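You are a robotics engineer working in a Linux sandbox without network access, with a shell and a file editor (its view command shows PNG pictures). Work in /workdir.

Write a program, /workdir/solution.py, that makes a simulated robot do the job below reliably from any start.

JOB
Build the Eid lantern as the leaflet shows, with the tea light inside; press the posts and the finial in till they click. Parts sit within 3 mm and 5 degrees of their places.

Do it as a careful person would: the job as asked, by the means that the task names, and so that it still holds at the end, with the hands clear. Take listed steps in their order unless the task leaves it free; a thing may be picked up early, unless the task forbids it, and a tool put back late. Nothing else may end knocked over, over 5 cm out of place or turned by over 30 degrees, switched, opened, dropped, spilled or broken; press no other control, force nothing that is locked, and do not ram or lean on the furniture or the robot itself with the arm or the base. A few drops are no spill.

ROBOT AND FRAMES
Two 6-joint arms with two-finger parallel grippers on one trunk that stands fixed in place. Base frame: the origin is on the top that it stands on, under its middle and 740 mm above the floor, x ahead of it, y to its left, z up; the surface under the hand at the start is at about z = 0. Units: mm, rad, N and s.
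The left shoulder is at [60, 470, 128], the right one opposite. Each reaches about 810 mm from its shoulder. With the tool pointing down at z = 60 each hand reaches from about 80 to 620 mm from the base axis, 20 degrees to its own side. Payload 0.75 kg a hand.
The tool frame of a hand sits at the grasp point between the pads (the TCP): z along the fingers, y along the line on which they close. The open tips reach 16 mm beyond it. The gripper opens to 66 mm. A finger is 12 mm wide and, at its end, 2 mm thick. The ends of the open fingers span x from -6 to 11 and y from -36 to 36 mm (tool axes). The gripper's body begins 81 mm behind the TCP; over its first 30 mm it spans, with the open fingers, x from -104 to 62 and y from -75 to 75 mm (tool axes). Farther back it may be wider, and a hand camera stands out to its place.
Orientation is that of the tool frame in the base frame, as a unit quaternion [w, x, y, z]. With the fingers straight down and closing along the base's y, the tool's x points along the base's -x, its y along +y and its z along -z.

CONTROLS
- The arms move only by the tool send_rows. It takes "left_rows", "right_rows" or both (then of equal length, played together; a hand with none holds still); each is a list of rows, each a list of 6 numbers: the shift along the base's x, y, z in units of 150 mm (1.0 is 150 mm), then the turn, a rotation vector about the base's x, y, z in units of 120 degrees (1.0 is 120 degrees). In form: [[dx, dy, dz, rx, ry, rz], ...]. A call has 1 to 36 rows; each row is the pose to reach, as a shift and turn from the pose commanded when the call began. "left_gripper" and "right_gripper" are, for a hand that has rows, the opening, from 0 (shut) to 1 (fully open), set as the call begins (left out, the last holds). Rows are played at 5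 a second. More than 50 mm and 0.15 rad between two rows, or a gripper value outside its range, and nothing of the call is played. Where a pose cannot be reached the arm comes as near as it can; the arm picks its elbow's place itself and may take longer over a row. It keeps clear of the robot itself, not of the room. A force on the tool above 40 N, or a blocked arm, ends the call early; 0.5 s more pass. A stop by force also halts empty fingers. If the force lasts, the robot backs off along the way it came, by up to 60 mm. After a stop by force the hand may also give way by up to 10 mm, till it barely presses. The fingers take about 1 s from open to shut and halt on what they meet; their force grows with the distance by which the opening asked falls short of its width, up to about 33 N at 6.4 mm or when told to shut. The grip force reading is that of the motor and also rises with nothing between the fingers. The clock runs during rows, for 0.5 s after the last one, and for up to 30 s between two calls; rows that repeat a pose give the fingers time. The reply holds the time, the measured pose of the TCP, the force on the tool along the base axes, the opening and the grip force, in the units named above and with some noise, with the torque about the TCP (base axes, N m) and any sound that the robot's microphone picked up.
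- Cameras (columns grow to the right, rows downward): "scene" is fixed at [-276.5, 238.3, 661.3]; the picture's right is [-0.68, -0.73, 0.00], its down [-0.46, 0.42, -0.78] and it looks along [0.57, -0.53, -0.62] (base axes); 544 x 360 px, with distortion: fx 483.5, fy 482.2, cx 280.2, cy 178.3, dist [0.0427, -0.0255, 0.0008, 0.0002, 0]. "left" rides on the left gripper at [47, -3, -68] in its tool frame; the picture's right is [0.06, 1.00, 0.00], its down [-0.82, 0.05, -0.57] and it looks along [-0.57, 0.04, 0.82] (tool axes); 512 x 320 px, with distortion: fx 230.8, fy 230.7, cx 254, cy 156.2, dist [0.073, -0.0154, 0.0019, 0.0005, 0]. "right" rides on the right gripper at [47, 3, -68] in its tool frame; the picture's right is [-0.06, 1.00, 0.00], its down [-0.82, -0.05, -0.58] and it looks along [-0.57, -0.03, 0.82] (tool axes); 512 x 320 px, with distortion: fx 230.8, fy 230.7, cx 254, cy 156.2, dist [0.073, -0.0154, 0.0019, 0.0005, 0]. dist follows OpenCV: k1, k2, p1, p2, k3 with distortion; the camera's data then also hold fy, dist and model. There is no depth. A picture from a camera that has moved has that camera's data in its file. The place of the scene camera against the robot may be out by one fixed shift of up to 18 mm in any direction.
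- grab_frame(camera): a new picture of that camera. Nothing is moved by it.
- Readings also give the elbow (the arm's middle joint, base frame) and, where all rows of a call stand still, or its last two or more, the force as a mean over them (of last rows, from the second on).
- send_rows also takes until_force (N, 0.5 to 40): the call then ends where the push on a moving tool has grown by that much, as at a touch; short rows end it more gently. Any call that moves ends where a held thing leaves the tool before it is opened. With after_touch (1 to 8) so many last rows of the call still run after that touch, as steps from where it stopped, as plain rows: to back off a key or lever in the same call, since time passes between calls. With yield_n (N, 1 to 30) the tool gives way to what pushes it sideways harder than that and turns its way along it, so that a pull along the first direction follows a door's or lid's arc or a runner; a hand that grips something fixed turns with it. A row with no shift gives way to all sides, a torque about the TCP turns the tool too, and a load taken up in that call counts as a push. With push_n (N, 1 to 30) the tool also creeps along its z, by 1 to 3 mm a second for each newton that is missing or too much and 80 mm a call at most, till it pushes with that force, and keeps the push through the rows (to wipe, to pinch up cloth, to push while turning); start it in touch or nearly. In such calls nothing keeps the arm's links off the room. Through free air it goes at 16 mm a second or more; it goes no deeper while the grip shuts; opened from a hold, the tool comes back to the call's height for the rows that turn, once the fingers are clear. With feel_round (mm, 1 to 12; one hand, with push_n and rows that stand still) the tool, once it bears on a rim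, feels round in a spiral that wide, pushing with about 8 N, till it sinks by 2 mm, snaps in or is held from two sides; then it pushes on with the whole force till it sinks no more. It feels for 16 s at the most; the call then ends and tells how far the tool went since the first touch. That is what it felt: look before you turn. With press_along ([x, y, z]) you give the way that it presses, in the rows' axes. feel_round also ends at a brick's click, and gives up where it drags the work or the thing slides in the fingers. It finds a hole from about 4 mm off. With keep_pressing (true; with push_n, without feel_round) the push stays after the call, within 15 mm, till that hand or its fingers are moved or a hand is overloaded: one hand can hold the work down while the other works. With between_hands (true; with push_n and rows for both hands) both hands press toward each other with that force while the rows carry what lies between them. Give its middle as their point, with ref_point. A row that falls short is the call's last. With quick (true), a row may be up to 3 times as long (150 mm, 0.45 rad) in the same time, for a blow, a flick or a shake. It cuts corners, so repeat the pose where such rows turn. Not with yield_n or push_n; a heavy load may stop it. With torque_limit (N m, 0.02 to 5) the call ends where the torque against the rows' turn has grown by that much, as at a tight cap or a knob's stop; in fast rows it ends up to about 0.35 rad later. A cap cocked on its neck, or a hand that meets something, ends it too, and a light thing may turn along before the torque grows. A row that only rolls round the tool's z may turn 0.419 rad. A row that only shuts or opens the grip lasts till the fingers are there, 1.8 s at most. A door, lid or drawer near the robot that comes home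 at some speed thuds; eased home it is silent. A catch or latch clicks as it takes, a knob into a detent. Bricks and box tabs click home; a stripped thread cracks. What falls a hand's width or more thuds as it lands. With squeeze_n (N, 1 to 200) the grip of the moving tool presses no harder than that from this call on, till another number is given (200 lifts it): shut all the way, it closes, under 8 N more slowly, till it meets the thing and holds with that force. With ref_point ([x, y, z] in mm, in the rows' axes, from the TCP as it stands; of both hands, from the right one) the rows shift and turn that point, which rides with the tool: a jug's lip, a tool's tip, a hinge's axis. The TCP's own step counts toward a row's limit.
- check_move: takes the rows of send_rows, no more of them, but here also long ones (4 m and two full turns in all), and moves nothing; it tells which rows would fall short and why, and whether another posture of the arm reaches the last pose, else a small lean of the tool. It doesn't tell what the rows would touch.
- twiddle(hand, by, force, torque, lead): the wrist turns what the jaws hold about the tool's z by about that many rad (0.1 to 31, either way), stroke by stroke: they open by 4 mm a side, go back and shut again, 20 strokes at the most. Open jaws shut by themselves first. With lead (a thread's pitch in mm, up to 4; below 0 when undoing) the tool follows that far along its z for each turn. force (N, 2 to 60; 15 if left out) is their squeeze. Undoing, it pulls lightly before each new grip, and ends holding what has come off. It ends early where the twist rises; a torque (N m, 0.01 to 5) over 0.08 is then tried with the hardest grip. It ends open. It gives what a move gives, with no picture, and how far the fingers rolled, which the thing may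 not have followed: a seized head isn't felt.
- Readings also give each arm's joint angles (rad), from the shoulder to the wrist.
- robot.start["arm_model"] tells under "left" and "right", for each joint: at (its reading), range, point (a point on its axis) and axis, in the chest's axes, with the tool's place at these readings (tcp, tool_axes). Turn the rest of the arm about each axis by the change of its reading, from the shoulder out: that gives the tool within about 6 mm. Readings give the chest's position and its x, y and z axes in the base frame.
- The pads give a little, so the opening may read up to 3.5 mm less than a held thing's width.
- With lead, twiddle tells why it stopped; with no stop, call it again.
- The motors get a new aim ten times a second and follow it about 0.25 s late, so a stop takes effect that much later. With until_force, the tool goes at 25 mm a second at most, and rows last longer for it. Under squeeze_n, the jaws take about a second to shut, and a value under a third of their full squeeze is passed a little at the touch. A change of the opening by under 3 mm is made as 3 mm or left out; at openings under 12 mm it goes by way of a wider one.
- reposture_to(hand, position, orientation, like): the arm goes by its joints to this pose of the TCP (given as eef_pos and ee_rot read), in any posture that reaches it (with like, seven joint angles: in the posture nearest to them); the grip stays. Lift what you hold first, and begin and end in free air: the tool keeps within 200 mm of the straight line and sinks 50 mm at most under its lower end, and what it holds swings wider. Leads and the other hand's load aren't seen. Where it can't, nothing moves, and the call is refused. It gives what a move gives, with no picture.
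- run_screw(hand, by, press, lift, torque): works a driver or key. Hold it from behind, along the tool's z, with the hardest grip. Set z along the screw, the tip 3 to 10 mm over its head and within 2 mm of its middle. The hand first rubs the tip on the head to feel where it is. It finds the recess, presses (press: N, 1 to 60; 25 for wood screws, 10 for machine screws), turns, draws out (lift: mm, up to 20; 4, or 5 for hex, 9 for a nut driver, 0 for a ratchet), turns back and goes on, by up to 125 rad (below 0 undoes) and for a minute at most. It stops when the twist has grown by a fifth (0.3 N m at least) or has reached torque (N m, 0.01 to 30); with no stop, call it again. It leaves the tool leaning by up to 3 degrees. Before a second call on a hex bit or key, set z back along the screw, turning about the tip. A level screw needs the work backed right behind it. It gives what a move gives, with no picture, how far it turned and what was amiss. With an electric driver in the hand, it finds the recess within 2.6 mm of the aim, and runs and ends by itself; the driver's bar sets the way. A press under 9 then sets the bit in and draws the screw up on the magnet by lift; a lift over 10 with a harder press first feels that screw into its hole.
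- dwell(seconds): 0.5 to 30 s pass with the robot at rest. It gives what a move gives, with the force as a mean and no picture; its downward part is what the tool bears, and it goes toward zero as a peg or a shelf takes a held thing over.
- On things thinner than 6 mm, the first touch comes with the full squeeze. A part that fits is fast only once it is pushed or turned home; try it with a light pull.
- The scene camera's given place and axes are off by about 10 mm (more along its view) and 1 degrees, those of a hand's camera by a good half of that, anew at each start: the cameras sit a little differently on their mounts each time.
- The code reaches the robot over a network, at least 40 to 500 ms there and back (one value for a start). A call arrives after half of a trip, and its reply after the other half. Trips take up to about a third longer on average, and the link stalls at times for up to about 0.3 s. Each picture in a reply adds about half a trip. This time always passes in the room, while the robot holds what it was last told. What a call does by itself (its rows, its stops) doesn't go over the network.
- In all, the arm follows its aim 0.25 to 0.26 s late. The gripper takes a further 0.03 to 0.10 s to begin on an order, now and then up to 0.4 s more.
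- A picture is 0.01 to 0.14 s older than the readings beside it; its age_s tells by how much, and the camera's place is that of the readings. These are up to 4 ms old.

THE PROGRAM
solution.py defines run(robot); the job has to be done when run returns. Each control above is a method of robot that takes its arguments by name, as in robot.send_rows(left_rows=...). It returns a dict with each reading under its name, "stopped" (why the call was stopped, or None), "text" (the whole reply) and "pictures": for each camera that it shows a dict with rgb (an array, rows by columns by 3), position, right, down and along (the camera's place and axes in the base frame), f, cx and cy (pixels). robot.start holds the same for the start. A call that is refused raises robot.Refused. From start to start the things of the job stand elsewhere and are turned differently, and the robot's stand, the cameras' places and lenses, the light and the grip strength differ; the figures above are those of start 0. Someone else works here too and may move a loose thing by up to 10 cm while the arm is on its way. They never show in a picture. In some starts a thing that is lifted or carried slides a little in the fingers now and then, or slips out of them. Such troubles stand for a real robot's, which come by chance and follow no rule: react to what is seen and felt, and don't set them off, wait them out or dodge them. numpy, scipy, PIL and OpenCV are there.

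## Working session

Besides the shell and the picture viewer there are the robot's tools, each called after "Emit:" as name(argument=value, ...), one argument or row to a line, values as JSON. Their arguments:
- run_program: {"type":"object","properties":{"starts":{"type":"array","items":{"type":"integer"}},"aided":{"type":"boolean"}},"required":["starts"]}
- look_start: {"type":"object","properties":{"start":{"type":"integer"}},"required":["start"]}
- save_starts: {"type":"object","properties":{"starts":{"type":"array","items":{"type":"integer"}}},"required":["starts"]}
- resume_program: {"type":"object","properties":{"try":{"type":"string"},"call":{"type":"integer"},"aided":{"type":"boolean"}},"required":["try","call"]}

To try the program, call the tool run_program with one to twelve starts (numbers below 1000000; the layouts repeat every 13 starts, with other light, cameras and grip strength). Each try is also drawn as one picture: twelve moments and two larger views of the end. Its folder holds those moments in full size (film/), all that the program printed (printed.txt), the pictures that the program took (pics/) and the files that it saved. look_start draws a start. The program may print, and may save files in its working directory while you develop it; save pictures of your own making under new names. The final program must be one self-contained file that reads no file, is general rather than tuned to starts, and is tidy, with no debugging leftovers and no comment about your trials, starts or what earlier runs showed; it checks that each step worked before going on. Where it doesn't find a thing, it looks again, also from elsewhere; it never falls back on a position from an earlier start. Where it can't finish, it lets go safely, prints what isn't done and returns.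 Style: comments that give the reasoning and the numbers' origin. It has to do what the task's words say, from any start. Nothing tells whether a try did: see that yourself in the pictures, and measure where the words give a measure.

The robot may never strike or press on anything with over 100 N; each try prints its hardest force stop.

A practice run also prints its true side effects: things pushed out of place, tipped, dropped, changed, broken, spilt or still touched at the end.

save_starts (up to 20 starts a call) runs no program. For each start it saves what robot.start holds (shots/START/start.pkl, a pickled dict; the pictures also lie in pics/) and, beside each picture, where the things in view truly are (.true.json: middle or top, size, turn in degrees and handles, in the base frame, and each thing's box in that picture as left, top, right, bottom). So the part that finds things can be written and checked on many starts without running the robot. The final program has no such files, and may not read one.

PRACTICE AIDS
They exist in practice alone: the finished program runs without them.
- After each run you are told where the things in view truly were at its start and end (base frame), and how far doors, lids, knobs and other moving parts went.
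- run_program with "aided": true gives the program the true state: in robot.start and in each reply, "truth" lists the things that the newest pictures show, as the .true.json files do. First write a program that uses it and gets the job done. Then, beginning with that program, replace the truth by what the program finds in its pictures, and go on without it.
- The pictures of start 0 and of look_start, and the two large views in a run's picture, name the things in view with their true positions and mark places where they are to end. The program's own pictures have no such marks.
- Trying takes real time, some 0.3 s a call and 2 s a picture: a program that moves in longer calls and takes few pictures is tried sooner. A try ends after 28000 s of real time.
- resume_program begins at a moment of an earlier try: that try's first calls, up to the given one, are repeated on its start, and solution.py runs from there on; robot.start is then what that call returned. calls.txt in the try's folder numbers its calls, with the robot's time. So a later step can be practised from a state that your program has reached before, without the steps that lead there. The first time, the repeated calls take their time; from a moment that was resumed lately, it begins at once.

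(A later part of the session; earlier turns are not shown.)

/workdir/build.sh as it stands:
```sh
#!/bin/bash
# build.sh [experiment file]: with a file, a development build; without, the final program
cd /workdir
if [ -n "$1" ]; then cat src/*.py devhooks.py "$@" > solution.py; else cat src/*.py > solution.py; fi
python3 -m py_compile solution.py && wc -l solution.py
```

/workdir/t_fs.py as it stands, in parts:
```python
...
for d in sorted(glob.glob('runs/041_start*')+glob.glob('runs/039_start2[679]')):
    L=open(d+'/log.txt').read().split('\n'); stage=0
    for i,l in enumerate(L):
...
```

```bash
cd /workdir && cat devhooks.py x_all.py x_pdrop.py x_drop.py; cat /tmp/x_pre.py; cat t_up.py; cat ed.py
```

```text
# ======== development only
import pickle, os, time, traceback, copy
np.set_printoptions(precision=2, suppress=True, linewidth=200)
class Rec:
    def __init__(s, robot): s.r=robot; s.start=robot.start; s.Refused=robot.Refused; s.n=0; s.last=None; s.truth=robot.start.get('truth'); s.t=0; s.npic=0
    def watch(s):
        seen=s.__dict__.setdefault('seen',{})
        for t in s.truth:
            if any(k in t['name'] for k in ('base','rack','roof','tea','finial','board')):
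                c=np.array(t['centre']); old=seen.get(t['name']); J=DEV['job']
                held=J is not None and J.held is not None and J.held.name.split()[0] in t['name']
                if old is not None and not held and not old[1] and np.linalg.norm(c-old[0])>8: log('!! MOVED',t['name'],old[0],'->',c,'yaw',t['yaw'],'tilt',t['tilt'])
                seen[t['name']]=(c,held)
    def __getattr__(s,name):
        if name.startswith('__'): raise AttributeError(name)
        def call(**kw):
            s.n+=1; r=getattr(s.r,name)(**kw)
            if r.get('truth'):
                s.truth=r['truth']; s.watch()
            if name=='grab_frame': s.npic+=1
            s.t=r.get('t',s.t); s.last=r
            return r
        return call
LOG=open('log.txt','w'); DEV={'verbose':True,'draw':True,'job':None,'point':None}
def log(*a): print(*a,file=LOG,flush=True)
def hook(cls,name):
    def deco(f):
        old=getattr(cls,name)
        setattr(cls,name,lambda s,*a,**k:f(old,s,*a,**k))
    return deco
def rel(J):
    """held thing against the base, else the tool in the world"""
    if J is None: return ''
    if J.held is not None and J.base.pose is not None:
        T=inv(J.base.pose)@J.world.where(J.held); v=six(turn(Z*-(yaw_of(T)-wrap(yaw_of(T),np.pi/2)))@T)
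        return 'held %s %s'%(T[:3,3],v[3:]/DEG)
    return 'tool %s'%J.arm.tool()[:3,3].round(1)
@hook(Arm,'send')
def _(old,s,aims,opening=None,**k):
    import sys
    try: ok=old(s,aims,opening,**k)
    except Lost:
        log('%3d %6.1f !! LOST'%(s.robot.n,s.robot.t),DEV['job'].held and DEV['job'].held.name,rel(DEV['job']),'o%.1f'%s.opening,s.stopped,s.robot.last['text'].partition('heard')[2][:40]); raise
    r=s.robot.last
    extra=[l for l in r['text'].split('\n') if not l.startswith(('t:','left_','right_','chest','right joints'))]
    f=sys._getframe(2); who=f.f_code.co_name
    if who=='follow': who=f.f_back.f_code.co_name
    if s.side=='right': log('%3d %6.1f %-8s'%(s.robot.n,s.robot.t,who),rel(DEV['job']),'F',s.force.round(1),'o%.1f'%s.opening,s.stopped or '',' '.join(extra)[:200])
    return ok
def overlay(fit,pic,scale=2):
    im=(255*np.clip(pic.rgb/255,0,1)**0.75).astype(np.uint8)[:,:,::-1]
    im=cv2.resize(im,None,fx=scale,fy=scale,interpolation=cv2.INTER_CUBIC)
    for i,m in fit.marks.items():
        if not len(m.points): continue
        T=fit.items[i][2]; g,w=m.choose(T,1.5); uv=pic.project(apply(T,m.points))
        for p,ww in zip(uv,w):
            cv2.circle(im,tuple(int(v) for v in ((p+0.5)*scale-0.5)*16),12,(0,255,0) if ww>0.15 else (0,0,255),-1,cv2.LINE_AA,4)
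    return im
def state(J):
    W=J.world; idx=lambda o: None if o is None else 'arm' if o is J.arm else W.things.index(o)
    return copy.deepcopy(dict(arm={k:v for k,v in J.arm.__dict__.items() if k!='robot'},cov=W.cov,last_q=W.last_q,leaflet=J.leaflet,held=idx(J.held),
        things=[(t.name,t.pose,idx(t.on)) for t in W.things],extra={k:v for k,v in J.__dict__.items() if k in ('purple_way',)},seats=[(idx(t),idx(s.on),s.pose,s.turns,s.rim) for t,s in J.seats.items()],homes=[(idx(t),idx(s.on),s.pose,s.turns,s.rim) for t,s in J.homes.items()]))
def restore(J,st):
    st=copy.deepcopy(st); W=J.world; J.arm.__dict__.update(st['arm']); W.cov,W.last_q,J.leaflet=np.pad(st['cov'],(0,len(W.cov)-len(st['cov']))),st['last_q'],st['leaflet']
    ref=lambda i: None if i is None else J.arm if i=='arm' else W.things[i]
    for t,(name,T,on) in zip(W.things,st['things']):
        t.name,t.pose,t.on=name,T,ref(on)
        if 'panel' in name: t.shape=PANELS[name.split()[0]]
    J.held=ref(st['held']); J.__dict__.update(st['extra']); J.seats={ref(t):Seat(ref(o),*r) for t,o,*r in st.get('seats',[])}; J.homes={ref(t):Seat(ref(o),*r) for t,o,*r in st.get('homes',[])}
def checkpoint(J,tag):
    n=J.robot.n; pickle.dump(state(J),open('cp_%s.pkl'%tag,'wb')); log('== checkpoint',tag,'call',n,'t',J.robot.t)
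@hook(World,'fit')
def _(old,s,pic,wanted,*a,**k):
    fit=old(s,pic,wanted,*a,**k); DEV['fit']=fit
    return fit
@hook(Bench,'study')
def _(old,s,pic,*needed):
    n=s.robot.n; before=rel(s); held=None if s.held is None else s.held.pose.copy()
    fresh=s.robot.last is not None and 'pictures' in s.robot.last and not hasattr(pic,'n'); pic.n=n
    if DEV['draw'] and fresh and s.finial.pose is not None:
        p=copy.copy(pic); p._maps={}; p.rgb=pic.rgb.astype(np.float16)
        pickle.dump((state(s),p.__dict__,[s.world.things.index(t) for t in needed]),open('look_%03d.pkl'%n,'wb'))
    missing=old(s,pic,*needed); fit=DEV['fit']
    if s.finial.pose is not None:
        log('%3d   look'%n,' '.join('%s %.2f/%d'%(t.name[:6],fit.shares[t],fit.counts[t]) for t in fit.shares if fit.counts[t]),'s%.1f'%fit.surprise,
            'MISSING %s'%[t.name for t in missing] if missing else '','' if held is None else 'grip %s'%(gap(held,s.held.pose)*[1,1,1,57.3,57.3,57.3]),'->',rel(s))
        if DEV['draw']: cv2.imwrite('fit_%03d.jpg'%n,overlay(fit,pic))
    return missing
@hook(Handling,'follow_slide')
def _(old,s,pic):
    a=s.held.pose; old(s,pic)
    if s.held.pose is not a: log('%3d   !! SLIDE'%s.robot.n,s.held.name,gap(a,s.held.pose)*[1,1,1,57.3,57.3,57.3])
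@hook(Bench,'search')
def _(old,s,thing,*a,**k):
    log('%3d   !! SEARCH'%s.robot.n,thing.name); r=old(s,thing,*a,**k); log('   found',thing.name,six(s.world.where(thing))*[1,1,1,57.3,57.3,57.3]); return r
@hook(Handling,'sits')
def _(old,s,part,*a,**k):
    ok=old(s,part,*a,**k); log('  seated' if ok else '  !! NOT seated',part.name,six(inv(s.seats[part].pose)@part.pose)*[1,1,1,57.3,57.3,57.3]); return ok
@hook(Trouble,'__init__')
def _(old,s,*a):
    old(s,*a); log('   !! %s'%type(s).__name__,*a)
@hook(Lost,'__init__')
def _(old,s,*a):
    old(s,*a)
    if 'fingers' not in a[0]: log('   !! Lost',*a)
@hook(Handling,'shove')
def _(old,s,part):
    log('   !! SHOVE',part.name,part.pose[:3,3]); old(s,part); log('   shoved to',part.pose[:3,3])
def begin(robot,resume=None):
    J=Job(Rec(robot)); DEV['job']=J
    if resume:
        st=pickle.load(open(resume,'rb')); restore(J,st[0] if isinstance(st,tuple) else st)
    return J
CP=[-1]
@hook(Job,'__init__')
def _(old,s,robot):
    old(s,robot); DEV['job']=s
@hook(Job,'plan')
def _(old,s):
    old(s); checkpoint(s,'survey')
@hook(Job,'do')
def _(old,s,*a):
    CP[0]+=1
    try: old(s,*a)
    except Exception:
        log(traceback.format_exc()); checkpoint(s,'fail'); raise
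    checkpoint(s,'%02d'%CP[0])
@hook(Job,'survey')
def _(old,s):
    try: old(s)
    except Exception:
        log(traceback.format_exc()); raise
final_run=run
def run(robot):
    if 'RESUME' not in globals(): return final_run(Rec(robot))
    J=begin(robot,RESUME); J.robot.n=CALL; CP[0]=FIRST-1
    J.to_do=list(J.seats)[max(FIRST-2,0):]
    try:
        globals().get('prelude',lambda J:0)(J)
        if FIRST<2: CP[0]=-1; J.make_room()
        J.assemble(); print('built')
    except Exception as e:
        log(traceback.format_exc()); print('FAILED',repr(e))
    J.withdraw()
def prelude(J):
    J.arm.adrift=False; arm=J.arm; out=[]
    for k,(post,off) in enumerate(zip(J.posts,[(6,3,15),(-4,7,25),(8,-8,40),(0,-7,20)])):
        J.pick(post,POST_GRIP,J.seats[post])
        arm.straight(shift(*off)@arm.tool()); arm.grip(36); J.held=None; post.pose=None; post.on=None
        J.rise(100); J.robot.dwell(seconds=1)
        c=J.rack.pose@shift(0,-70,0)
        for dx,dy in ((-20,-60),(40,20)):
            J.travel(J.reachable(J.view_pose(c[0,3]+dx,c[1,3]+dy,230,75,-15)),66); p=arm.look()
            tr=[t for t in J.robot.truth if 'post' in t['name']]
            J.study(p,J.rack)
        log('TRUTH',k,[(t['centre'],t['yaw'],t['tilt']) for t in tr])
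    raise Exception('done')
@hook(Handling,'hover')
def _(old,s,seat,a,looks):
    if s.held is s.finial and DROPS:
        T=s.over(seat,seat.rim+22,a)@inv(s.held.pose)
        x,y,z=DROPS.pop(0); U=s.reachable(shift(x,y,z)@T)
        s.travel(U); s.arm.grip(30); log('   !! DROP at',s.world.where(s.held)[:3,3]); raise Lost('the part has left the fingers')
    return old(s,seat,a,looks)
@hook(Bench,'search')
def _(old,s,thing):
    old(s,thing); log('   !! found at',apply(inv(s.base.pose),s.world.where(thing)[:3,3]),'true',[(t['centre'],t['yaw'],t['tilt']) for t in s.robot.truth if thing.name.split()[0] in t['name']])

def prelude(J): J.arm.adrift=False; J.arm.posture=list(J.robot.start['right_joint angles'])

from relook import *
import glob
def lying(T,at,depth,leans,ways=(np.pi,),rolls=(0,)):
    x,y,z=apply(T,(0,0,at)); along=flat(x,y,np.arctan2(T[1,2],T[0,2]),z)
    return [along@turn(X*roll*DEG)@pinch((0,0,0),way,lean)@shift(z=depth) for way in ways for lean in leans for roll in rolls]
level=pose(np.array([Y,Z,X]).T,(0,0,8))
seen=set()
for d in sorted(glob.glob('runs/041_start*')+glob.glob('runs/039_start*')):
    n=int(d.split('start')[1])%13
    if n in seen: continue
    seen.add(n); out=[]
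    for k in range(4):
        J=Job(Fake(n)); restore(J,pickle.load(open(d+'/cp_%02d.pkl'%(k+1),'rb')))
        post=J.posts[k]; ob=J.obstacles([post]); s=''
        for seat in (J.seats[post],Seat(J.rack,RACK_POSTS[k],QUARTERS,12)):
            for lean in (32,45):
                G=inv(level)@lying(level,75,3.5,(lean,))[0]
                ends=[J.over(seat,seat.rim,a)@G for a in QUARTERS]
                s+='+' if J.best(ends,30,ob,6,30) is not None else '.'
            s+=' '
        out.append(s)
    print(n,J.base.pose[:2,3].round(),'|'.join(out))
def edit(p,*pairs):
    p='/workdir/'+p; s=open(p).read()
    for a,b in pairs:
        assert s.count(a)==1,(p,s.count(a),a)
        s=s.replace(a,b)
    open(p,'w').write(s)
```

```bash
cd /workdir && ls runs | sed 's/_start.*//' | uniq -c | tr '\n' ' '; echo; grep -H "!! LOST" runs/*/log.txt | sed -e 's/  */ /g' -e 's#runs/##' -e 's#/log.txt##' | cut -c1-170
```

```text
      1 002       1 003       1 004       1 005       1 006       1 007       1 008       1 009       1 010       1 011       7 012      10 013       1 014       1 015       1 016       1 017       1 018       1 019       1 020       1 021       1 022       2 023       1 024       4 025       8 026       1 027       1 028       6 029       8 030       1 031       3 032       6 033       1 034       1 035       1 036       1 037       1 038       6 039       1 040      10 041       1 042       1 043 
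030_start13:332 496.6 !! LOST finial held [-121.77 -33.53 36.98] [ 91.12 8.63 -16.41] o0.0 stopped in row 6 (right hand): the held thing left the tool; the commanded pose
030_start17: 26 66.8 !! LOST finial held [-278.66 -42.4 43.76] [92.05 2.2 2.13] o0.0 stopped in row 10 (right hand): the held thing left the tool; the commanded pose is n
030_start17:347 617.2 !! LOST finial held [-268.76 -34.12 123.6 ] [ 92.91 -14.94 -28. ] o0.0 stopped in row 6 (right hand): the held thing left the tool; the commanded po
030_start17:376 679.5 !! LOST finial held [-133.86 -63.92 146.57] [ 19.08 9.24 -33.29] o0.0 stopped in row 21 (right hand): the held thing left the tool; the commanded po
030_start18:333 568.5 !! LOST finial held [-198.57 175.93 27.94] [ 87.83 -30.21 -28.42] o0.0 stopped in row 6 (right hand): the held thing left the tool; the commanded po
032_start13:435 645.5 !! LOST finial held [-140.76 -24.53 40.44] [90.16 -1.61 -9.71] o0.0 stopped in row 6 (right hand): the held thing left the tool; the commanded pose 
033_start22:335 531.0 !! LOST finial held [-35.05 -63.07 214.93] [21.46 -8.82 1.21] o0.0 stopped in row 24 (right hand): the held thing left the tool; the commanded pose 
033_start25: 23 50.6 !! LOST finial held [ 7.29 109.39 35.56] [ 86.88 -35.61 -34.2 ] o0.0 stopped in row 17 (right hand): the held thing left the tool; the commanded pose
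033_start30: 27 55.0 !! LOST finial held [-382.48 -0.19 7.2 ] [ 89.2 -19.81 -19.24] o0.0 stopped in row 2 (right hand): the held thing left the tool; the commanded pose i
036_start22:335 524.4 !! LOST finial held [ -83.05 -243.68 84.82] [ 73.02 -34.68 -20.72] o0.0 stopped in row 7 (right hand): the held thing left the tool; the commanded p
041_start33: 41 67.4 !! LOST finial held [ -79.35 -126.23 35.51] [92.12 -3.53 -3.67] o0.0 stopped in row 9 (right hand): the held thing left the tool; the commanded pose 
041_start33:369 528.6 !! LOST finial held [ -78.3 -112.72 67.13] [ 90.03 -11.14 -18.16] o0.0 stopped in row 3 (right hand): the held thing left the tool; the commanded po
041_start39:102 152.9 !! LOST post held [-274.82 47.24 136.5 ] [-0.28 -0.54 16.64] o0.0 stopped in row 6 (right hand): the held thing left the tool; the commanded pose is
042_start39:102 153.4 !! LOST post held [-274.27 47.66 136.31] [ 0.34 -0.46 16.79] o0.0 stopped in row 6 (right hand): the held thing left the tool; the commanded pose is
042_start39:368 492.4 !! LOST roof held [ 75.34 -285.25 27.51] [ 2.63 -3.65 -31.48] o0.0 stopped in row 6 (right hand): the held thing left the tool; the commanded pose i
```

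```bash
cd /workdir && rm -rf /tmp/src_043 && cp -r src /tmp/src_043 && ./build.sh x_all.py && df -h /workdir | tail -1 && du -sh runs
```

```text
2077 solution.py
/dev/vda        252G  6.9G   75G   9% /
5.5G	runs
```

Emit:
run_program(
  starts=[43,44,45,46,47,48,49,50,51,52,53,54],
  aided=true,
)

```text
start 43: the program ran to its end; ended at 612 s after 436 calls; force stops 0; side effects: none; picture: runs/044_start43/film.png
truly, at the start (base frame, mm): lantern base middle [281.0, -191.0, 11.0], turned 177.0 degrees; green lantern panel middle [462.0, -46.0, 57.0], turned -96.0 degrees; purple lantern panel middle [428.0, -43.0, 57.0], turned -96.0 degrees; purple lantern panel middle [360.0, -36.0, 57.0], turned -96.0 degrees; green lantern panel middle [394.0, -40.0, 57.0], turned -96.0 degrees; battery tea light middle [349.0, -537.0, 18.0], turned -109.0 degrees; lantern roof middle [376.0, -325.0, 39.0], turned -88.0 degrees; lantern post middle [258.0, 2.0, 65.0], turned -96.0 degrees; lantern post middle [252.0, -54.0, 65.0], turned -96.0 degrees; lantern post middle [312.0, -4.0, 65.0], turned -96.0 degrees; lantern post middle [307.0, -59.0, 65.0], turned -96.0 degrees; crescent finial middle [203.0, -482.0, 9.0], turned 40.0 degrees; green t-shirt middle [304.0, 208.0, 23.0], its own corners (two of the hem, then the upper outer ends) [[215.0, 188.0, 2.0], [285.0, 129.0, 15.0], [359.0, 120.0, 11.0], [269.0, 309.0, 1.0]], the middle of its top edge [411.0, 175.0, 14.0], 24% lying open; lantern parts board middle [325.0, -405.0, 10.0], turned -90.0 degrees; lantern leaflet middle [612.0, -211.0, 133.0], turned -92.0 degrees; lantern parts rack middle [349.0, -35.0, 11.0], turned -96.0 degrees
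truly, at the end (base frame, mm): lantern base middle [272.0, -205.0, 11.0], turned 179.0 degrees; purple lantern panel middle [274.0, -163.0, 67.0], turned 179.0 degrees; green lantern panel middle [230.0, -204.0, 67.0], turned -91.0 degrees; lantern roof middle [272.0, -205.0, 142.0], turned -91.0 degrees; lantern post middle [229.0, -246.0, 62.0], turned -91.0 degrees; lantern post middle [231.0, -162.0, 62.0], turned -92.0 degrees; lantern post middle [315.0, -164.0, 62.0], turned -91.0 degrees; crescent finial middle [272.0, -206.0, 186.0], turned 88.0 degrees; green t-shirt middle [304.0, 208.0, 23.0], its own corners (two of the hem, then the upper outer ends) [[215.0, 188.0, 2.0], [285.0, 129.0, 15.0], [359.0, 120.0, 11.0], [269.0, 309.0, 1.0]], the middle of its top edge [411.0, 175.0, 14.0], 24% lying open; lantern parts rack middle [349.0, -36.0, 11.0], turned -95.0 degrees; lantern parts board middle [325.0, -406.0, 10.0], turned -90.0 degrees
The lantern is built.

start 44: the program ran to its end; ended at 656 s after 432 calls; force stops 0; side effects: none; picture: runs/044_start44/film.png
truly, at the start (base frame, mm): lantern base middle [274.0, -146.0, 11.0], turned 178.0 degrees; green lantern panel middle [318.0, 32.0, 57.0], turned -89.0 degrees; purple lantern panel middle [284.0, 31.0, 57.0], turned -89.0 degrees; purple lantern panel middle [216.0, 31.0, 57.0], turned -89.0 degrees; green lantern panel middle [250.0, 31.0, 57.0], turned -89.0 degrees; battery tea light middle [409.0, -84.0, 18.0], turned -82.0 degrees; lantern roof middle [350.0, -438.0, 37.0], turned -121.0 degrees; lantern post middle [110.0, 57.0, 65.0], turned -89.0 degrees; lantern post middle [111.0, 1.0, 65.0], turned -89.0 degrees; lantern post middle [165.0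, 58.0, 65.0], turned -89.0 degrees; lantern post middle [166.0, 2.0, 65.0], turned -89.0 degrees; crescent finial middle [93.0, -329.0, 9.0], turned 139.0 degrees; green t-shirt middle [254.0, 258.0, 23.0], its own corners (two of the hem, then the upper outer ends) [[165.0, 238.0, 2.0], [235.0, 179.0, 15.0], [309.0, 170.0, 11.0], [219.0, 359.0, 1.0]], the middle of its top edge [361.0, 225.0, 14.0], 24% lying open; lantern parts board middle [272.0, -367.0, 10.0], turned -68.0 degrees; lantern leaflet middle [560.0, -200.0, 133.0], turned -92.0 degrees
truly, at the end (base frame, mm): lantern base middle [269.0, -154.0, 11.0], turned 177.0 degrees; purple lantern panel middle [272.0, -112.0, 67.0], turned 177.0 degrees; green lantern panel middle [228.0, -152.0, 67.0], turned -94.0 degrees; lantern roof middle [269.0, -154.0, 142.0], turned -3.0 degrees; lantern post middle [225.0, -194.0, 62.0], turned -94.0 degrees; lantern post middle [230.0, -110.0, 62.0], turned -94.0 degrees; lantern post middle [314.0, -115.0, 62.0], turned -94.0 degrees; crescent finial middle [269.0, -154.0, 186.0], turned 86.0 degrees; green t-shirt middle [254.0, 258.0, 23.0], its own corners (two of the hem, then the upper outer ends) [[165.0, 238.0, 2.0], [235.0, 179.0, 15.0], [309.0, 170.0, 11.0], [219.0, 359.0, 1.0]], the middle of its top edge [361.0, 225.0, 14.0], 24% lying open; lantern parts rack middle [205.0, 30.0, 11.0], turned -89.0 degrees; lantern parts board middle [272.0, -367.0, 10.0], turned -68.0 degrees
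The lantern is built.

start 45: the program ran to its end; ended at 615 s after 399 calls; force stops 0; side effects: none; picture: runs/044_start45/film.png
truly, at the start (base frame, mm): lantern base middle [338.0, -187.0, 11.0], turned -96.0 degrees; green lantern panel middle [402.0, 19.0, 57.0], turned -95.0 degrees; purple lantern panel middle [368.0, 22.0, 57.0], turned -95.0 degrees; purple lantern panel middle [300.0, 28.0, 57.0], turned -95.0 degrees; green lantern panel middle [334.0, 25.0, 57.0], turned -95.0 degrees; battery tea light middle [145.0, -158.0, 18.0], turned 165.0 degrees; lantern roof middle [319.0, -487.0, 37.0], turned -119.0 degrees; lantern post middle [198.0, 65.0, 65.0], turned -95.0 degrees; lantern post middle [193.0, 10.0, 65.0], turned -95.0 degrees; lantern post middle [252.0, 60.0, 65.0], turned -95.0 degrees; lantern post middle [247.0, 5.0, 65.0], turned -95.0 degrees; crescent finial middle [353.0, -372.0, 17.0], turned -174.0 degrees; lantern parts rack middle [290.0, 29.0, 11.0], turned -95.0 degrees; lantern parts board middle [280.0, -383.0, 10.0], turned -113.0 degrees; green t-shirt middle [304.0, 258.0, 23.0], its own corners (two of the hem, then the upper outer ends) [[215.0, 238.0, 2.0], [285.0, 179.0, 15.0], [359.0, 170.0, 11.0], [269.0, 359.0, 1.0]], the middle of its top edge [411.0, 225.0, 14.0], 24% lying open; lantern leaflet middle [587.0, -235.0, 133.0], turned -90.0 degrees
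truly, at the end (base frame, mm): lantern base middle [333.0, -191.0, 11.0], turned -96.0 degrees; green lantern panel middle [374.0, -195.0, 67.0], turned -96.0 degrees; purple lantern panel middle [328.0, -233.0, 67.0], turned 174.0 degrees; purple lantern panel middle [338.0, -149.0, 67.0], turned 174.0 degrees; green lantern panel middle [291.0, -187.0, 67.0], turned -96.0 degrees; lantern roof middle [332.0, -191.0, 142.0], turned -6.0 degrees; lantern post middle [286.0, -229.0, 62.0], turned -96.0 degrees; lantern post middle [295.0, -145.0, 62.0], turned -97.0 degrees; lantern post middle [370.0, -238.0, 62.0], turned 174.0 degrees; lantern post middle [379.0, -154.0, 62.0], turned -96.0 degrees; crescent finial middle [333.0, -191.0, 186.0], turned -97.0 degrees; green t-shirt middle [304.0, 258.0, 23.0], its own corners (two of the hem, then the upper outer ends) [[215.0, 238.0, 2.0], [285.0, 179.0, 15.0], [359.0, 170.0, 11.0], [269.0, 359.0, 1.0]], the middle of its top edge [411.0, 225.0, 14.0], 24% lying open; lantern parts rack middle [290.0, 28.0, 11.0], turned -95.0 degrees; lantern parts board middle [280.0, -382.0, 10.0], turned -113.0 degrees; lantern leaflet middle [587.0, -235.0, 133.0], turned -90.0 degrees
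The lantern is built.

start 46: the program ran to its end; ended at 651 s after 411 calls; force stops 0; side effects: none; picture: runs/044_start46/film.png
truly, at the start (base frame, mm): lantern base middle [372.0, -252.0, 11.0], turned 140.0 degrees; green lantern panel middle [381.0, -18.0, 57.0], turned -94.0 degrees; purple lantern panel middle [347.0, -16.0, 57.0], turned -94.0 degrees; purple lantern panel middle [279.0, -11.0, 57.0], turned -94.0 degrees; green lantern panel middle [313.0, -13.0, 57.0], turned -94.0 degrees; battery tea light middle [127.0, -339.0, 18.0], turned 2.0 degrees; lantern roof middle [384.0, -474.0, 39.0], turned 73.0 degrees; lantern post middle [175.0, 24.0, 65.0], turned -94.0 degrees; lantern post middle [172.0, -32.0, 65.0], turned -94.0 degrees; lantern post middle [230.0, 20.0, 65.0], turned -94.0 degrees; lantern post middle [226.0, -36.0, 65.0], turned -94.0 degrees; crescent finial middle [233.0, -281.0, 9.0], turned -175.0 degrees; lantern parts rack middle [268.0, -10.0, 11.0], turned -94.0 degrees; lantern parts board middle [313.0, -444.0, 10.0], turned -92.0 degrees; green t-shirt middle [304.0, 208.0, 23.0], its own corners (two of the hem, then the upper outer ends) [[215.0, 188.0, 2.0], [285.0, 129.0, 15.0], [359.0, 120.0, 11.0], [269.0, 309.0, 1.0]], the middle of its top edge [411.0, 175.0, 14.0], 24% lying open; lantern leaflet middle [584.0, -268.0, 133.0], turned -91.0 degrees
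truly, at the end (base frame, mm): lantern base middle [370.0, -253.0, 11.0], turned 142.0 degrees; green lantern panel middle [403.0, -278.0, 67.0], turned -129.0 degrees; purple lantern panel middle [344.0, -285.0, 67.0], turned 142.0 degrees; purple lantern panel middle [396.0, -220.0, 67.0], turned 142.0 degrees; green lantern panel middle [337.0, -226.0, 67.0], turned -128.0 degrees; lantern roof middle [370.0, -252.0, 142.0], turned 142.0 degrees; lantern post middle [311.0, -259.0, 62.0], turned -129.0 degrees; lantern post middle [363.0, -194.0, 62.0], turned -129.0 degrees; lantern post middle [377.0, -312.0, 62.0], turned -128.0 degrees; crescent finial middle [370.0, -252.0, 186.0], turned 51.0 degrees; green t-shirt middle [304.0, 208.0, 23.0], its own corners (two of the hem, then the upper outer ends) [[215.0, 188.0, 2.0], [285.0, 129.0, 15.0], [359.0, 120.0, 11.0], [269.0, 309.0, 1.0]], the middle of its top edge [411.0, 175.0, 14.0], 24% lying open; lantern parts rack middle [268.0, -11.0, 11.0], turned -94.0 degrees; lantern leaflet middle [584.0, -268.0, 133.0], turned -91.0 degrees; lantern parts board middle [313.0, -444.0, 10.0], turned -92.0 degrees
The lantern is built.

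start 47: the program ran to its end; ended at 609 s after 402 calls; force stops 0; side effects: none; picture: runs/044_start47/film.png
truly, at the start (base frame, mm): lantern base middle [281.0, -224.0, 11.0], turned -102.0 degrees; green lantern panel middle [381.0, -55.0, 57.0], turned -106.0 degrees; purple lantern panel middle [348.0, -45.0, 57.0], turned -106.0 degrees; purple lantern panel middle [283.0, -26.0, 57.0], turned -106.0 degrees; green lantern panel middle [316.0, -35.0, 57.0], turned -106.0 degrees; battery tea light middle [397.0, -202.0, 18.0], turned -54.0 degrees; lantern roof middle [386.0, -456.0, 37.0], turned 0.0 degrees; lantern post middle [190.0, 31.0, 65.0], turned -106.0 degrees; lantern post middle [174.0, -23.0, 65.0], turned -106.0 degrees; lantern post middle [242.0, 16.0, 65.0], turned -106.0 degrees; lantern post middle [226.0, -38.0, 65.0], turned -106.0 degrees; crescent finial middle [459.0, -276.0, 9.0], turned 101.0 degrees; lantern parts board middle [295.0, -395.0, 10.0], turned -96.0 degrees; green t-shirt middle [304.0, 208.0, 23.0], its own corners (two of the hem, then the upper outer ends) [[215.0, 188.0, 2.0], [285.0, 129.0, 15.0], [359.0, 120.0, 11.0], [269.0, 309.0, 1.0]], the middle of its top edge [411.0, 175.0, 14.0], 24% lying open; lantern leaflet middle [605.0, -221.0, 133.0], turned -90.0 degrees
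truly, at the end (base frame, mm): lantern base middle [275.0, -230.0, 11.0], turned -100.0 degrees; purple lantern panel middle [282.0, -189.0, 67.0], turned 170.0 degrees; green lantern panel middle [234.0, -222.0, 67.0], turned -100.0 degrees; lantern roof middle [275.0, -230.0, 142.0], turned 79.0 degrees; lantern post middle [226.0, -264.0, 62.0], turned -100.0 degrees; lantern post middle [241.0, -181.0, 62.0], turned -100.0 degrees; lantern post middle [323.0, -196.0, 62.0], turned -100.0 degrees; crescent finial middle [275.0, -230.0, 186.0], turned -101.0 degrees; green t-shirt middle [304.0, 208.0, 23.0], its own corners (two of the hem, then the upper outer ends) [[215.0, 188.0, 2.0], [285.0, 129.0, 15.0], [359.0, 120.0, 11.0], [269.0, 309.0, 1.0]], the middle of its top edge [411.0, 175.0, 14.0], 24% lying open; lantern parts rack middle [273.0, -24.0, 11.0], turned -106.0 degrees; lantern parts board middle [295.0, -395.0, 10.0], turned -96.0 degrees
The lantern is built.

start 48: the program ran to its end; ended at 577 s after 365 calls; force stops 0; side effects: none; picture: runs/044_start48/film.png
truly, at the start (base frame, mm): lantern base middle [367.0, -228.0, 11.0], turned 6.0 degrees; green lantern panel middle [350.0, -14.0, 57.0], turned -79.0 degrees; purple lantern panel middle [317.0, -20.0, 57.0], turned -79.0 degrees; purple lantern panel middle [250.0, -34.0, 57.0], turned -79.0 degrees; green lantern panel middle [283.0, -27.0, 57.0], turned -79.0 degrees; battery tea light middle [239.0, -374.0, 26.0], turned 86.0 degrees; lantern roof middle [388.0, -434.0, 39.0], turned 162.0 degrees; lantern post middle [141.0, -27.0, 65.0], turned -79.0 degrees; lantern post middle [152.0, -82.0, 65.0], turned -79.0 degrees; lantern post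 middle [195.0, -16.0, 65.0], turned -79.0 degrees; lantern post middle [206.0, -71.0, 65.0], turned -79.0 degrees; crescent finial middle [271.0, -523.0, 9.0], turned 141.0 degrees; lantern parts rack middle [240.0, -36.0, 11.0], turned -79.0 degrees; green t-shirt middle [304.0, 208.0, 23.0], its own corners (two of the hem, then the upper outer ends) [[215.0, 188.0, 2.0], [285.0, 129.0, 15.0], [359.0, 120.0, 11.0], [269.0, 309.0, 1.0]], the middle of its top edge [411.0, 175.0, 14.0], 24% lying open; lantern parts board middle [280.0, -409.0, 10.0], turned -90.0 degrees; lantern leaflet middle [619.0, -220.0, 133.0], turned -90.0 degrees
truly, at the end (base frame, mm): lantern base middle [363.0, -232.0, 11.0], turned 4.0 degrees; green lantern panel middle [360.0, -190.0, 67.0], turned -177.0 degrees; purple lantern panel middle [405.0, -229.0, 67.0], turned -86.0 degrees; purple lantern panel middle [321.0, -235.0, 67.0], turned -87.0 degrees; green lantern panel middle [366.0, -274.0, 67.0], turned -177.0 degrees; lantern roof middle [362.0, -231.0, 142.0], turned -176.0 degrees; lantern post middle [324.0, -276.0, 62.0], turned -177.0 degrees; lantern post middle [318.0, -193.0, 62.0], turned -177.0 degrees; lantern post middle [402.0, -187.0, 62.0], turned -176.0 degrees; crescent finial middle [362.0, -231.0, 186.0], turned -176.0 degrees; green t-shirt middle [304.0, 208.0, 23.0], its own corners (two of the hem, then the upper outer ends) [[215.0, 188.0, 2.0], [285.0, 129.0, 15.0], [359.0, 120.0, 11.0], [269.0, 309.0, 1.0]], the middle of its top edge [411.0, 175.0, 14.0], 24% lying open; lantern parts rack middle [239.0, -35.0, 11.0], turned -79.0 degrees; lantern leaflet middle [619.0, -220.0, 133.0], turned -90.0 degrees; lantern parts board middle [280.0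, -409.0, 10.0], turned -90.0 degrees
The lantern is built.

start 49: the program ran to its end; ended at 604 s after 370 calls; force stops 0; side effects: none; picture: runs/044_start49/film.png
truly, at the start (base frame, mm): lantern base middle [386.0, -207.0, 11.0], turned 75.0 degrees; green lantern panel middle [336.0, 7.0, 57.0], turned -86.0 degrees; purple lantern panel middle [302.0, 5.0, 57.0], turned -86.0 degrees; purple lantern panel middle [234.0, -1.0, 57.0], turned -86.0 degrees; green lantern panel middle [268.0, 2.0, 57.0], turned -86.0 degrees; battery tea light middle [245.0, -347.0, 26.0], turned -134.0 degrees; lantern roof middle [190.0, -162.0, 31.0], turned 107.0 degrees; lantern post middle [126.0, 19.0, 65.0], turned -86.0 degrees; lantern post middle [131.0, -37.0, 65.0], turned -86.0 degrees; lantern post middle [181.0, 23.0, 65.0], turned -86.0 degrees; lantern post middle [186.0, -33.0, 65.0], turned -86.0 degrees; crescent finial middle [424.0, -365.0, 9.0], turned -32.0 degrees; lantern parts rack middle [223.0, -2.0, 11.0], turned -86.0 degrees; lantern parts board middle [285.0, -377.0, 10.0], turned -88.0 degrees; lantern leaflet middle [571.0, -110.0, 133.0], turned -90.0 degrees; green t-shirt middle [254.0, 258.0, 23.0], its own corners (two of the hem, then the upper outer ends) [[165.0, 238.0, 2.0], [235.0, 179.0, 15.0], [309.0, 170.0, 11.0], [219.0, 359.0, 1.0]], the middle of its top edge [361.0, 225.0, 14.0], 24% lying open
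truly, at the end (base frame, mm): lantern base middle [379.0, -212.0, 11.0], turned 75.0 degrees; green lantern panel middle [420.0, -223.0, 67.0], turned -105.0 degrees; purple lantern panel middle [369.0, -253.0, 67.0], turned 165.0 degrees; purple lantern panel middle [391.0, -172.0, 67.0], turned 165.0 degrees; green lantern panel middle [339.0, -202.0, 67.0], turned -104.0 degrees; lantern roof middle [380.0, -214.0, 142.0], turned 75.0 degrees; lantern post middle [328.0, -242.0, 62.0], turned -105.0 degrees; lantern post middle [349.0, -161.0, 62.0], turned -105.0 degrees; lantern post middle [431.0, -183.0, 62.0], turned -104.0 degrees; crescent finial middle [380.0, -214.0, 186.0], turned 75.0 degrees; green t-shirt middle [254.0, 258.0, 23.0], its own corners (two of the hem, then the upper outer ends) [[165.0, 238.0, 2.0], [235.0, 179.0, 15.0], [309.0, 170.0, 11.0], [219.0, 359.0, 1.0]], the middle of its top edge [361.0, 225.0, 14.0], 24% lying open; lantern parts rack middle [223.0, -2.0, 11.0], turned -85.0 degrees; lantern leaflet middle [571.0, -110.0, 133.0], turned -90.0 degrees; lantern parts board middle [285.0, -377.0, 10.0], turned -88.0 degrees
The lantern is built.

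start 50: the program ran to its end; ended at 660 s after 418 calls; force stops 0; side effects: none; picture: runs/044_start50/film.png
truly, at the start (base frame, mm): lantern base middle [402.0, -250.0, 11.0], turned -7.0 degrees; green lantern panel middle [415.0, -57.0, 57.0], turned -91.0 degrees; purple lantern panel middle [382.0, -57.0, 57.0], turned -91.0 degrees; purple lantern panel middle [314.0, -56.0, 57.0], turned -91.0 degrees; green lantern panel middle [348.0, -57.0, 57.0], turned -91.0 degrees; battery tea light middle [409.0, -365.0, 26.0], turned -110.0 degrees; lantern roof middle [167.0, -213.0, 31.0], turned -14.0 degrees; lantern post middle [208.0, -27.0, 65.0], turned -91.0 degrees; lantern post middle [207.0, -83.0, 65.0], turned -91.0 degrees; lantern post middle [263.0, -27.0, 65.0], turned -91.0 degrees; lantern post middle [262.0, -83.0, 65.0], turned -91.0 degrees; crescent finial middle [373.0, -458.0, 17.0], turned 154.0 degrees; green t-shirt middle [304.0, 208.0, 23.0], its own corners (two of the hem, then the upper outer ends) [[215.0, 188.0, 2.0], [285.0, 129.0, 15.0], [359.0, 120.0, 11.0], [269.0, 309.0, 1.0]], the middle of its top edge [411.0, 175.0, 14.0], 24% lying open; lantern parts board middle [308.0, -423.0, 10.0], turned -94.0 degrees; lantern leaflet middle [604.0, -239.0, 133.0], turned -90.0 degrees; lantern parts rack middle [303.0, -56.0, 11.0], turned -91.0 degrees
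truly, at the end (base frame, mm): lantern base middle [394.0, -254.0, 11.0], turned -9.0 degrees; green lantern panel middle [400.0, -212.0, 67.0], turned 171.0 degrees; purple lantern panel middle [352.0, -248.0, 67.0], turned -99.0 degrees; lantern roof middle [393.0, -254.0, 142.0], turned -9.0 degrees; lantern post middle [346.0, -290.0, 62.0], turned 171.0 degrees; lantern post middle [358.0, -206.0, 62.0], turned -99.0 degrees; lantern post middle [441.0, -219.0, 62.0], turned 171.0 degrees; crescent finial middle [393.0, -255.0, 186.0], turned 171.0 degrees; green t-shirt middle [304.0, 208.0, 23.0], its own corners (two of the hem, then the upper outer ends) [[215.0, 188.0, 2.0], [285.0, 129.0, 15.0], [359.0, 120.0, 11.0], [269.0, 309.0, 1.0]], the middle of its top edge [411.0, 175.0, 14.0], 24% lying open; lantern leaflet middle [604.0, -239.0, 133.0], turned -90.0 degrees; lantern parts rack middle [302.0, -56.0, 11.0], turned -91.0 degrees; lantern parts board middle [310.0, -423.0, 10.0], turned -94.0 degrees
The lantern is built.

start 51: the program ran to its end; ended at 634 s after 411 calls; force stops 0; side effects: none; picture: runs/044_start51/film.png
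truly, at the start (base frame, mm): lantern base middle [284.0, -191.0, 11.0], turned 174.0 degrees; green lantern panel middle [417.0, -26.0, 57.0], turned -101.0 degrees; purple lantern panel middle [384.0, -19.0, 57.0], turned -101.0 degrees; purple lantern panel middle [317.0, -6.0, 57.0], turned -101.0 degrees; green lantern panel middle [350.0, -12.0, 57.0], turned -101.0 degrees; battery tea light middle [93.0, -231.0, 18.0], turned -60.0 degrees; lantern roof middle [327.0, -416.0, 39.0], turned -116.0 degrees; lantern post middle [219.0, 42.0, 65.0], turned -101.0 degrees; lantern post middle [208.0, -13.0, 65.0], turned -101.0 degrees; lantern post middle [273.0, 31.0, 65.0], turned -101.0 degrees; lantern post middle [262.0, -23.0, 65.0], turned -101.0 degrees; crescent finial middle [392.0, -231.0, 9.0], turned 143.0 degrees; lantern parts board middle [311.0, -391.0, 10.0], turned -88.0 degrees; green t-shirt middle [254.0, 258.0, 23.0], its own corners (two of the hem, then the upper outer ends) [[165.0, 238.0, 2.0], [235.0, 179.0, 15.0], [309.0, 170.0, 11.0], [219.0, 359.0, 1.0]], the middle of its top edge [361.0, 225.0, 14.0], 24% lying open; lantern leaflet middle [569.0, -170.0, 133.0], turned -90.0 degrees
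truly, at the end (base frame, mm): lantern base middle [279.0, -200.0, 11.0], turned 175.0 degrees; purple lantern panel middle [282.0, -158.0, 67.0], turned 175.0 degrees; green lantern panel middle [237.0, -196.0, 67.0], turned -94.0 degrees; lantern roof middle [278.0, -201.0, 142.0], turned -5.0 degrees; lantern post middle [234.0, -238.0, 62.0], turned -96.0 degrees; lantern post middle [241.0, -155.0, 62.0], turned -96.0 degrees; lantern post middle [325.0, -162.0, 62.0], turned -95.0 degrees; crescent finial middle [278.0, -201.0, 186.0], turned -95.0 degrees; green t-shirt middle [254.0, 258.0, 23.0], its own corners (two of the hem, then the upper outer ends) [[165.0, 238.0, 2.0], [235.0, 179.0, 15.0], [309.0, 170.0, 11.0], [219.0, 359.0, 1.0]], the middle of its top edge [361.0, 225.0, 14.0], 24% lying open; lantern parts rack middle [306.0, -4.0, 11.0], turned -101.0 degrees; lantern parts board middle [311.0, -391.0, 10.0], turned -88.0 degrees
The lantern is built.

start 52: the program ran to its end; ended at 674 s after 385 calls; force stops 0; side effects: none; picture: runs/044_start52/film.png
truly, at the start (base frame, mm): lantern base middle [360.0, -145.0, 11.0], turned -20.0 degrees; green lantern panel middle [330.0, 8.0, 57.0], turned -94.0 degrees; purple lantern panel middle [296.0, 11.0, 57.0], turned -94.0 degrees; purple lantern panel middle [228.0, 16.0, 57.0], turned -94.0 degrees; green lantern panel middle [262.0, 14.0, 57.0], turned -94.0 degrees; battery tea light middle [132.0, -168.0, 18.0], turned -154.0 degrees; lantern roof middle [305.0, -445.0, 37.0], turned -145.0 degrees; lantern post middle [125.0, 53.0, 65.0], turned -94.0 degrees; lantern post middle [121.0, -3.0, 65.0], turned -94.0 degrees; lantern post middle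 [180.0, 48.0, 65.0], turned -94.0 degrees; lantern post middle [176.0, -8.0, 65.0], turned -94.0 degrees; crescent finial middle [378.0, -265.0, 9.0], turned 87.0 degrees; lantern parts board middle [282.0, -347.0, 10.0], turned -95.0 degrees; lantern leaflet middle [569.0, -170.0, 133.0], turned -90.0 degrees; green t-shirt middle [254.0, 258.0, 23.0], its own corners (two of the hem, then the upper outer ends) [[165.0, 238.0, 2.0], [235.0, 179.0, 15.0], [309.0, 170.0, 11.0], [219.0, 359.0, 1.0]], the middle of its top edge [361.0, 225.0, 14.0], 24% lying open
truly, at the end (base frame, mm): lantern base middle [355.0, -153.0, 11.0], turned -24.0 degrees; purple lantern panel middle [373.0, -114.0, 67.0], turned 156.0 degrees; green lantern panel middle [317.0, -135.0, 67.0], turned -114.0 degrees; lantern roof middle [355.0, -153.0, 142.0], turned -114.0 degrees; lantern post middle [300.0, -174.0, 62.0], turned -114.0 degrees; lantern post middle [334.0, -97.0, 62.0], turned -114.0 degrees; lantern post middle [411.0, -131.0, 62.0], turned -114.0 degrees; crescent finial middle [355.0, -153.0, 186.0], turned 66.0 degrees; green t-shirt middle [254.0, 258.0, 23.0], its own corners (two of the hem, then the upper outer ends) [[165.0, 238.0, 2.0], [235.0, 179.0, 15.0], [309.0, 170.0, 11.0], [219.0, 359.0, 1.0]], the middle of its top edge [361.0, 225.0, 14.0], 24% lying open; lantern parts rack middle [217.0, 15.0, 11.0], turned -94.0 degrees; lantern leaflet middle [569.0, -170.0, 133.0], turned -90.0 degrees; lantern parts board middle [282.0, -347.0, 10.0], turned -95.0 degrees
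The lantern is built.

start 53: the program ran to its end; ended at 559 s after 379 calls; force stops 0; side effects: none; picture: runs/044_start53/film.png
truly, at the start (base frame, mm): lantern base middle [344.0, -171.0, 11.0], turned -43.0 degrees; green lantern panel middle [431.0, 12.0, 57.0], turned -87.0 degrees; purple lantern panel middle [397.0, 10.0, 57.0], turned -87.0 degrees; purple lantern panel middle [329.0, 5.0, 57.0], turned -87.0 degrees; green lantern panel middle [363.0, 7.0, 57.0], turned -87.0 degrees; battery tea light middle [475.0, -136.0, 18.0], turned -58.0 degrees; lantern roof middle [409.0, -403.0, 37.0], turned -2.0 degrees; lantern post middle [222.0, 27.0, 65.0], turned -87.0 degrees; lantern post middle [225.0, -29.0, 65.0], turned -87.0 degrees; lantern post middle [277.0, 30.0, 65.0], turned -87.0 degrees; lantern post middle [280.0, -26.0, 65.0], turned -87.0 degrees; crescent finial middle [302.0, -471.0, 17.0], turned 158.0 degrees; green t-shirt middle [304.0, 208.0, 23.0], its own corners (two of the hem, then the upper outer ends) [[215.0, 188.0, 2.0], [285.0, 129.0, 15.0], [359.0, 120.0, 11.0], [269.0, 309.0, 1.0]], the middle of its top edge [411.0, 175.0, 14.0], 24% lying open; lantern parts board middle [288.0, -455.0, 10.0], turned -88.0 degrees; lantern leaflet middle [618.0, -236.0, 133.0], turned -90.0 degrees; lantern parts rack middle [318.0, 5.0, 11.0], turned -87.0 degrees
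truly, at the end (base frame, mm): lantern base middle [341.0, -173.0, 11.0], turned -43.0 degrees; purple lantern panel middle [370.0, -143.0, 67.0], turned 137.0 degrees; green lantern panel middle [311.0, -145.0, 67.0], turned -133.0 degrees; lantern roof middle [342.0, -173.0, 142.0], turned 47.0 degrees; lantern post middle [282.0, -175.0, 62.0], turned -133.0 degrees; lantern post middle [340.0, -114.0, 62.0], turned -134.0 degrees; lantern post middle [401.0, -172.0, 62.0], turned -133.0 degrees; crescent finial middle [343.0, -173.0, 186.0], turned -134.0 degrees; green t-shirt middle [304.0, 208.0, 23.0], its own corners (two of the hem, then the upper outer ends) [[215.0, 188.0, 2.0], [285.0, 129.0, 15.0], [359.0, 120.0, 11.0], [269.0, 309.0, 1.0]], the middle of its top edge [411.0, 175.0, 14.0], 24% lying open; lantern parts rack middle [318.0, 4.0, 11.0], turned -87.0 degrees; lantern leaflet middle [618.0, -236.0, 133.0], turned -90.0 degrees
The lantern is built.

start 54: the program ran to its end; ended at 833 s after 540 calls; force stops 0; side effects: none; picture: runs/044_start54/film.png
truly, at the start (base frame, mm): lantern base middle [330.0, -213.0, 11.0], turned 171.0 degrees; green lantern panel middle [420.0, 38.0, 57.0], turned -67.0 degrees; purple lantern panel middle [389.0, 25.0, 57.0], turned -67.0 degrees; purple lantern panel middle [326.0, -2.0, 57.0], turned -67.0 degrees; green lantern panel middle [357.0, 11.0, 57.0], turned -67.0 degrees; battery tea light middle [229.0, -354.0, 26.0], turned -151.0 degrees; lantern roof middle [423.0, -448.0, 39.0], turned 1.0 degrees; lantern post middle [218.0, -18.0, 65.0], turned -67.0 degrees; lantern post middle [240.0, -69.0, 65.0], turned -67.0 degrees; lantern post middle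 [269.0, 4.0, 65.0], turned -67.0 degrees; lantern post middle [290.0, -48.0, 65.0], turned -67.0 degrees; crescent finial middle [151.0, -272.0, 9.0], turned 148.0 degrees; lantern parts board middle [321.0, -439.0, 10.0], turned -98.0 degrees; green t-shirt middle [304.0, 208.0, 23.0], its own corners (two of the hem, then the upper outer ends) [[215.0, 188.0, 2.0], [285.0, 129.0, 15.0], [359.0, 120.0, 11.0], [269.0, 309.0, 1.0]], the middle of its top edge [411.0, 175.0, 14.0], 24% lying open; lantern leaflet middle [619.0, -220.0, 133.0], turned -90.0 degrees; lantern parts rack middle [316.0, -6.0, 11.0], turned -67.0 degrees
truly, at the end (base frame, mm): lantern base middle [324.0, -215.0, 11.0], turned 172.0 degrees; purple lantern panel middle [330.0, -173.0, 67.0], turned 172.0 degrees; green lantern panel middle [283.0, -208.0, 67.0], turned -98.0 degrees; lantern roof middle [324.0, -214.0, 142.0], turned 82.0 degrees; lantern post middle [277.0, -250.0, 62.0], turned -8.0 degrees; lantern post middle [289.0, -167.0, 62.0], turned -9.0 degrees; lantern post middle [372.0, -179.0, 62.0], turned -8.0 degrees; crescent finial middle [324.0, -215.0, 186.0], turned 81.0 degrees; lantern leaflet middle [619.0, -220.0, 133.0], turned -90.0 degrees; green t-shirt middle [304.0, 208.0, 23.0], its own corners (two of the hem, then the upper outer ends) [[215.0, 188.0, 2.0], [285.0, 129.0, 15.0], [359.0, 120.0, 11.0], [269.0, 309.0, 1.0]], the middle of its top edge [411.0, 175.0, 14.0], 24% lying open; lantern parts rack middle [316.0, -8.0, 11.0], turned -66.0 degrees; lantern parts board middle [321.0, -439.0, 10.0], turned -98.0 degrees
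The lantern is built.
```

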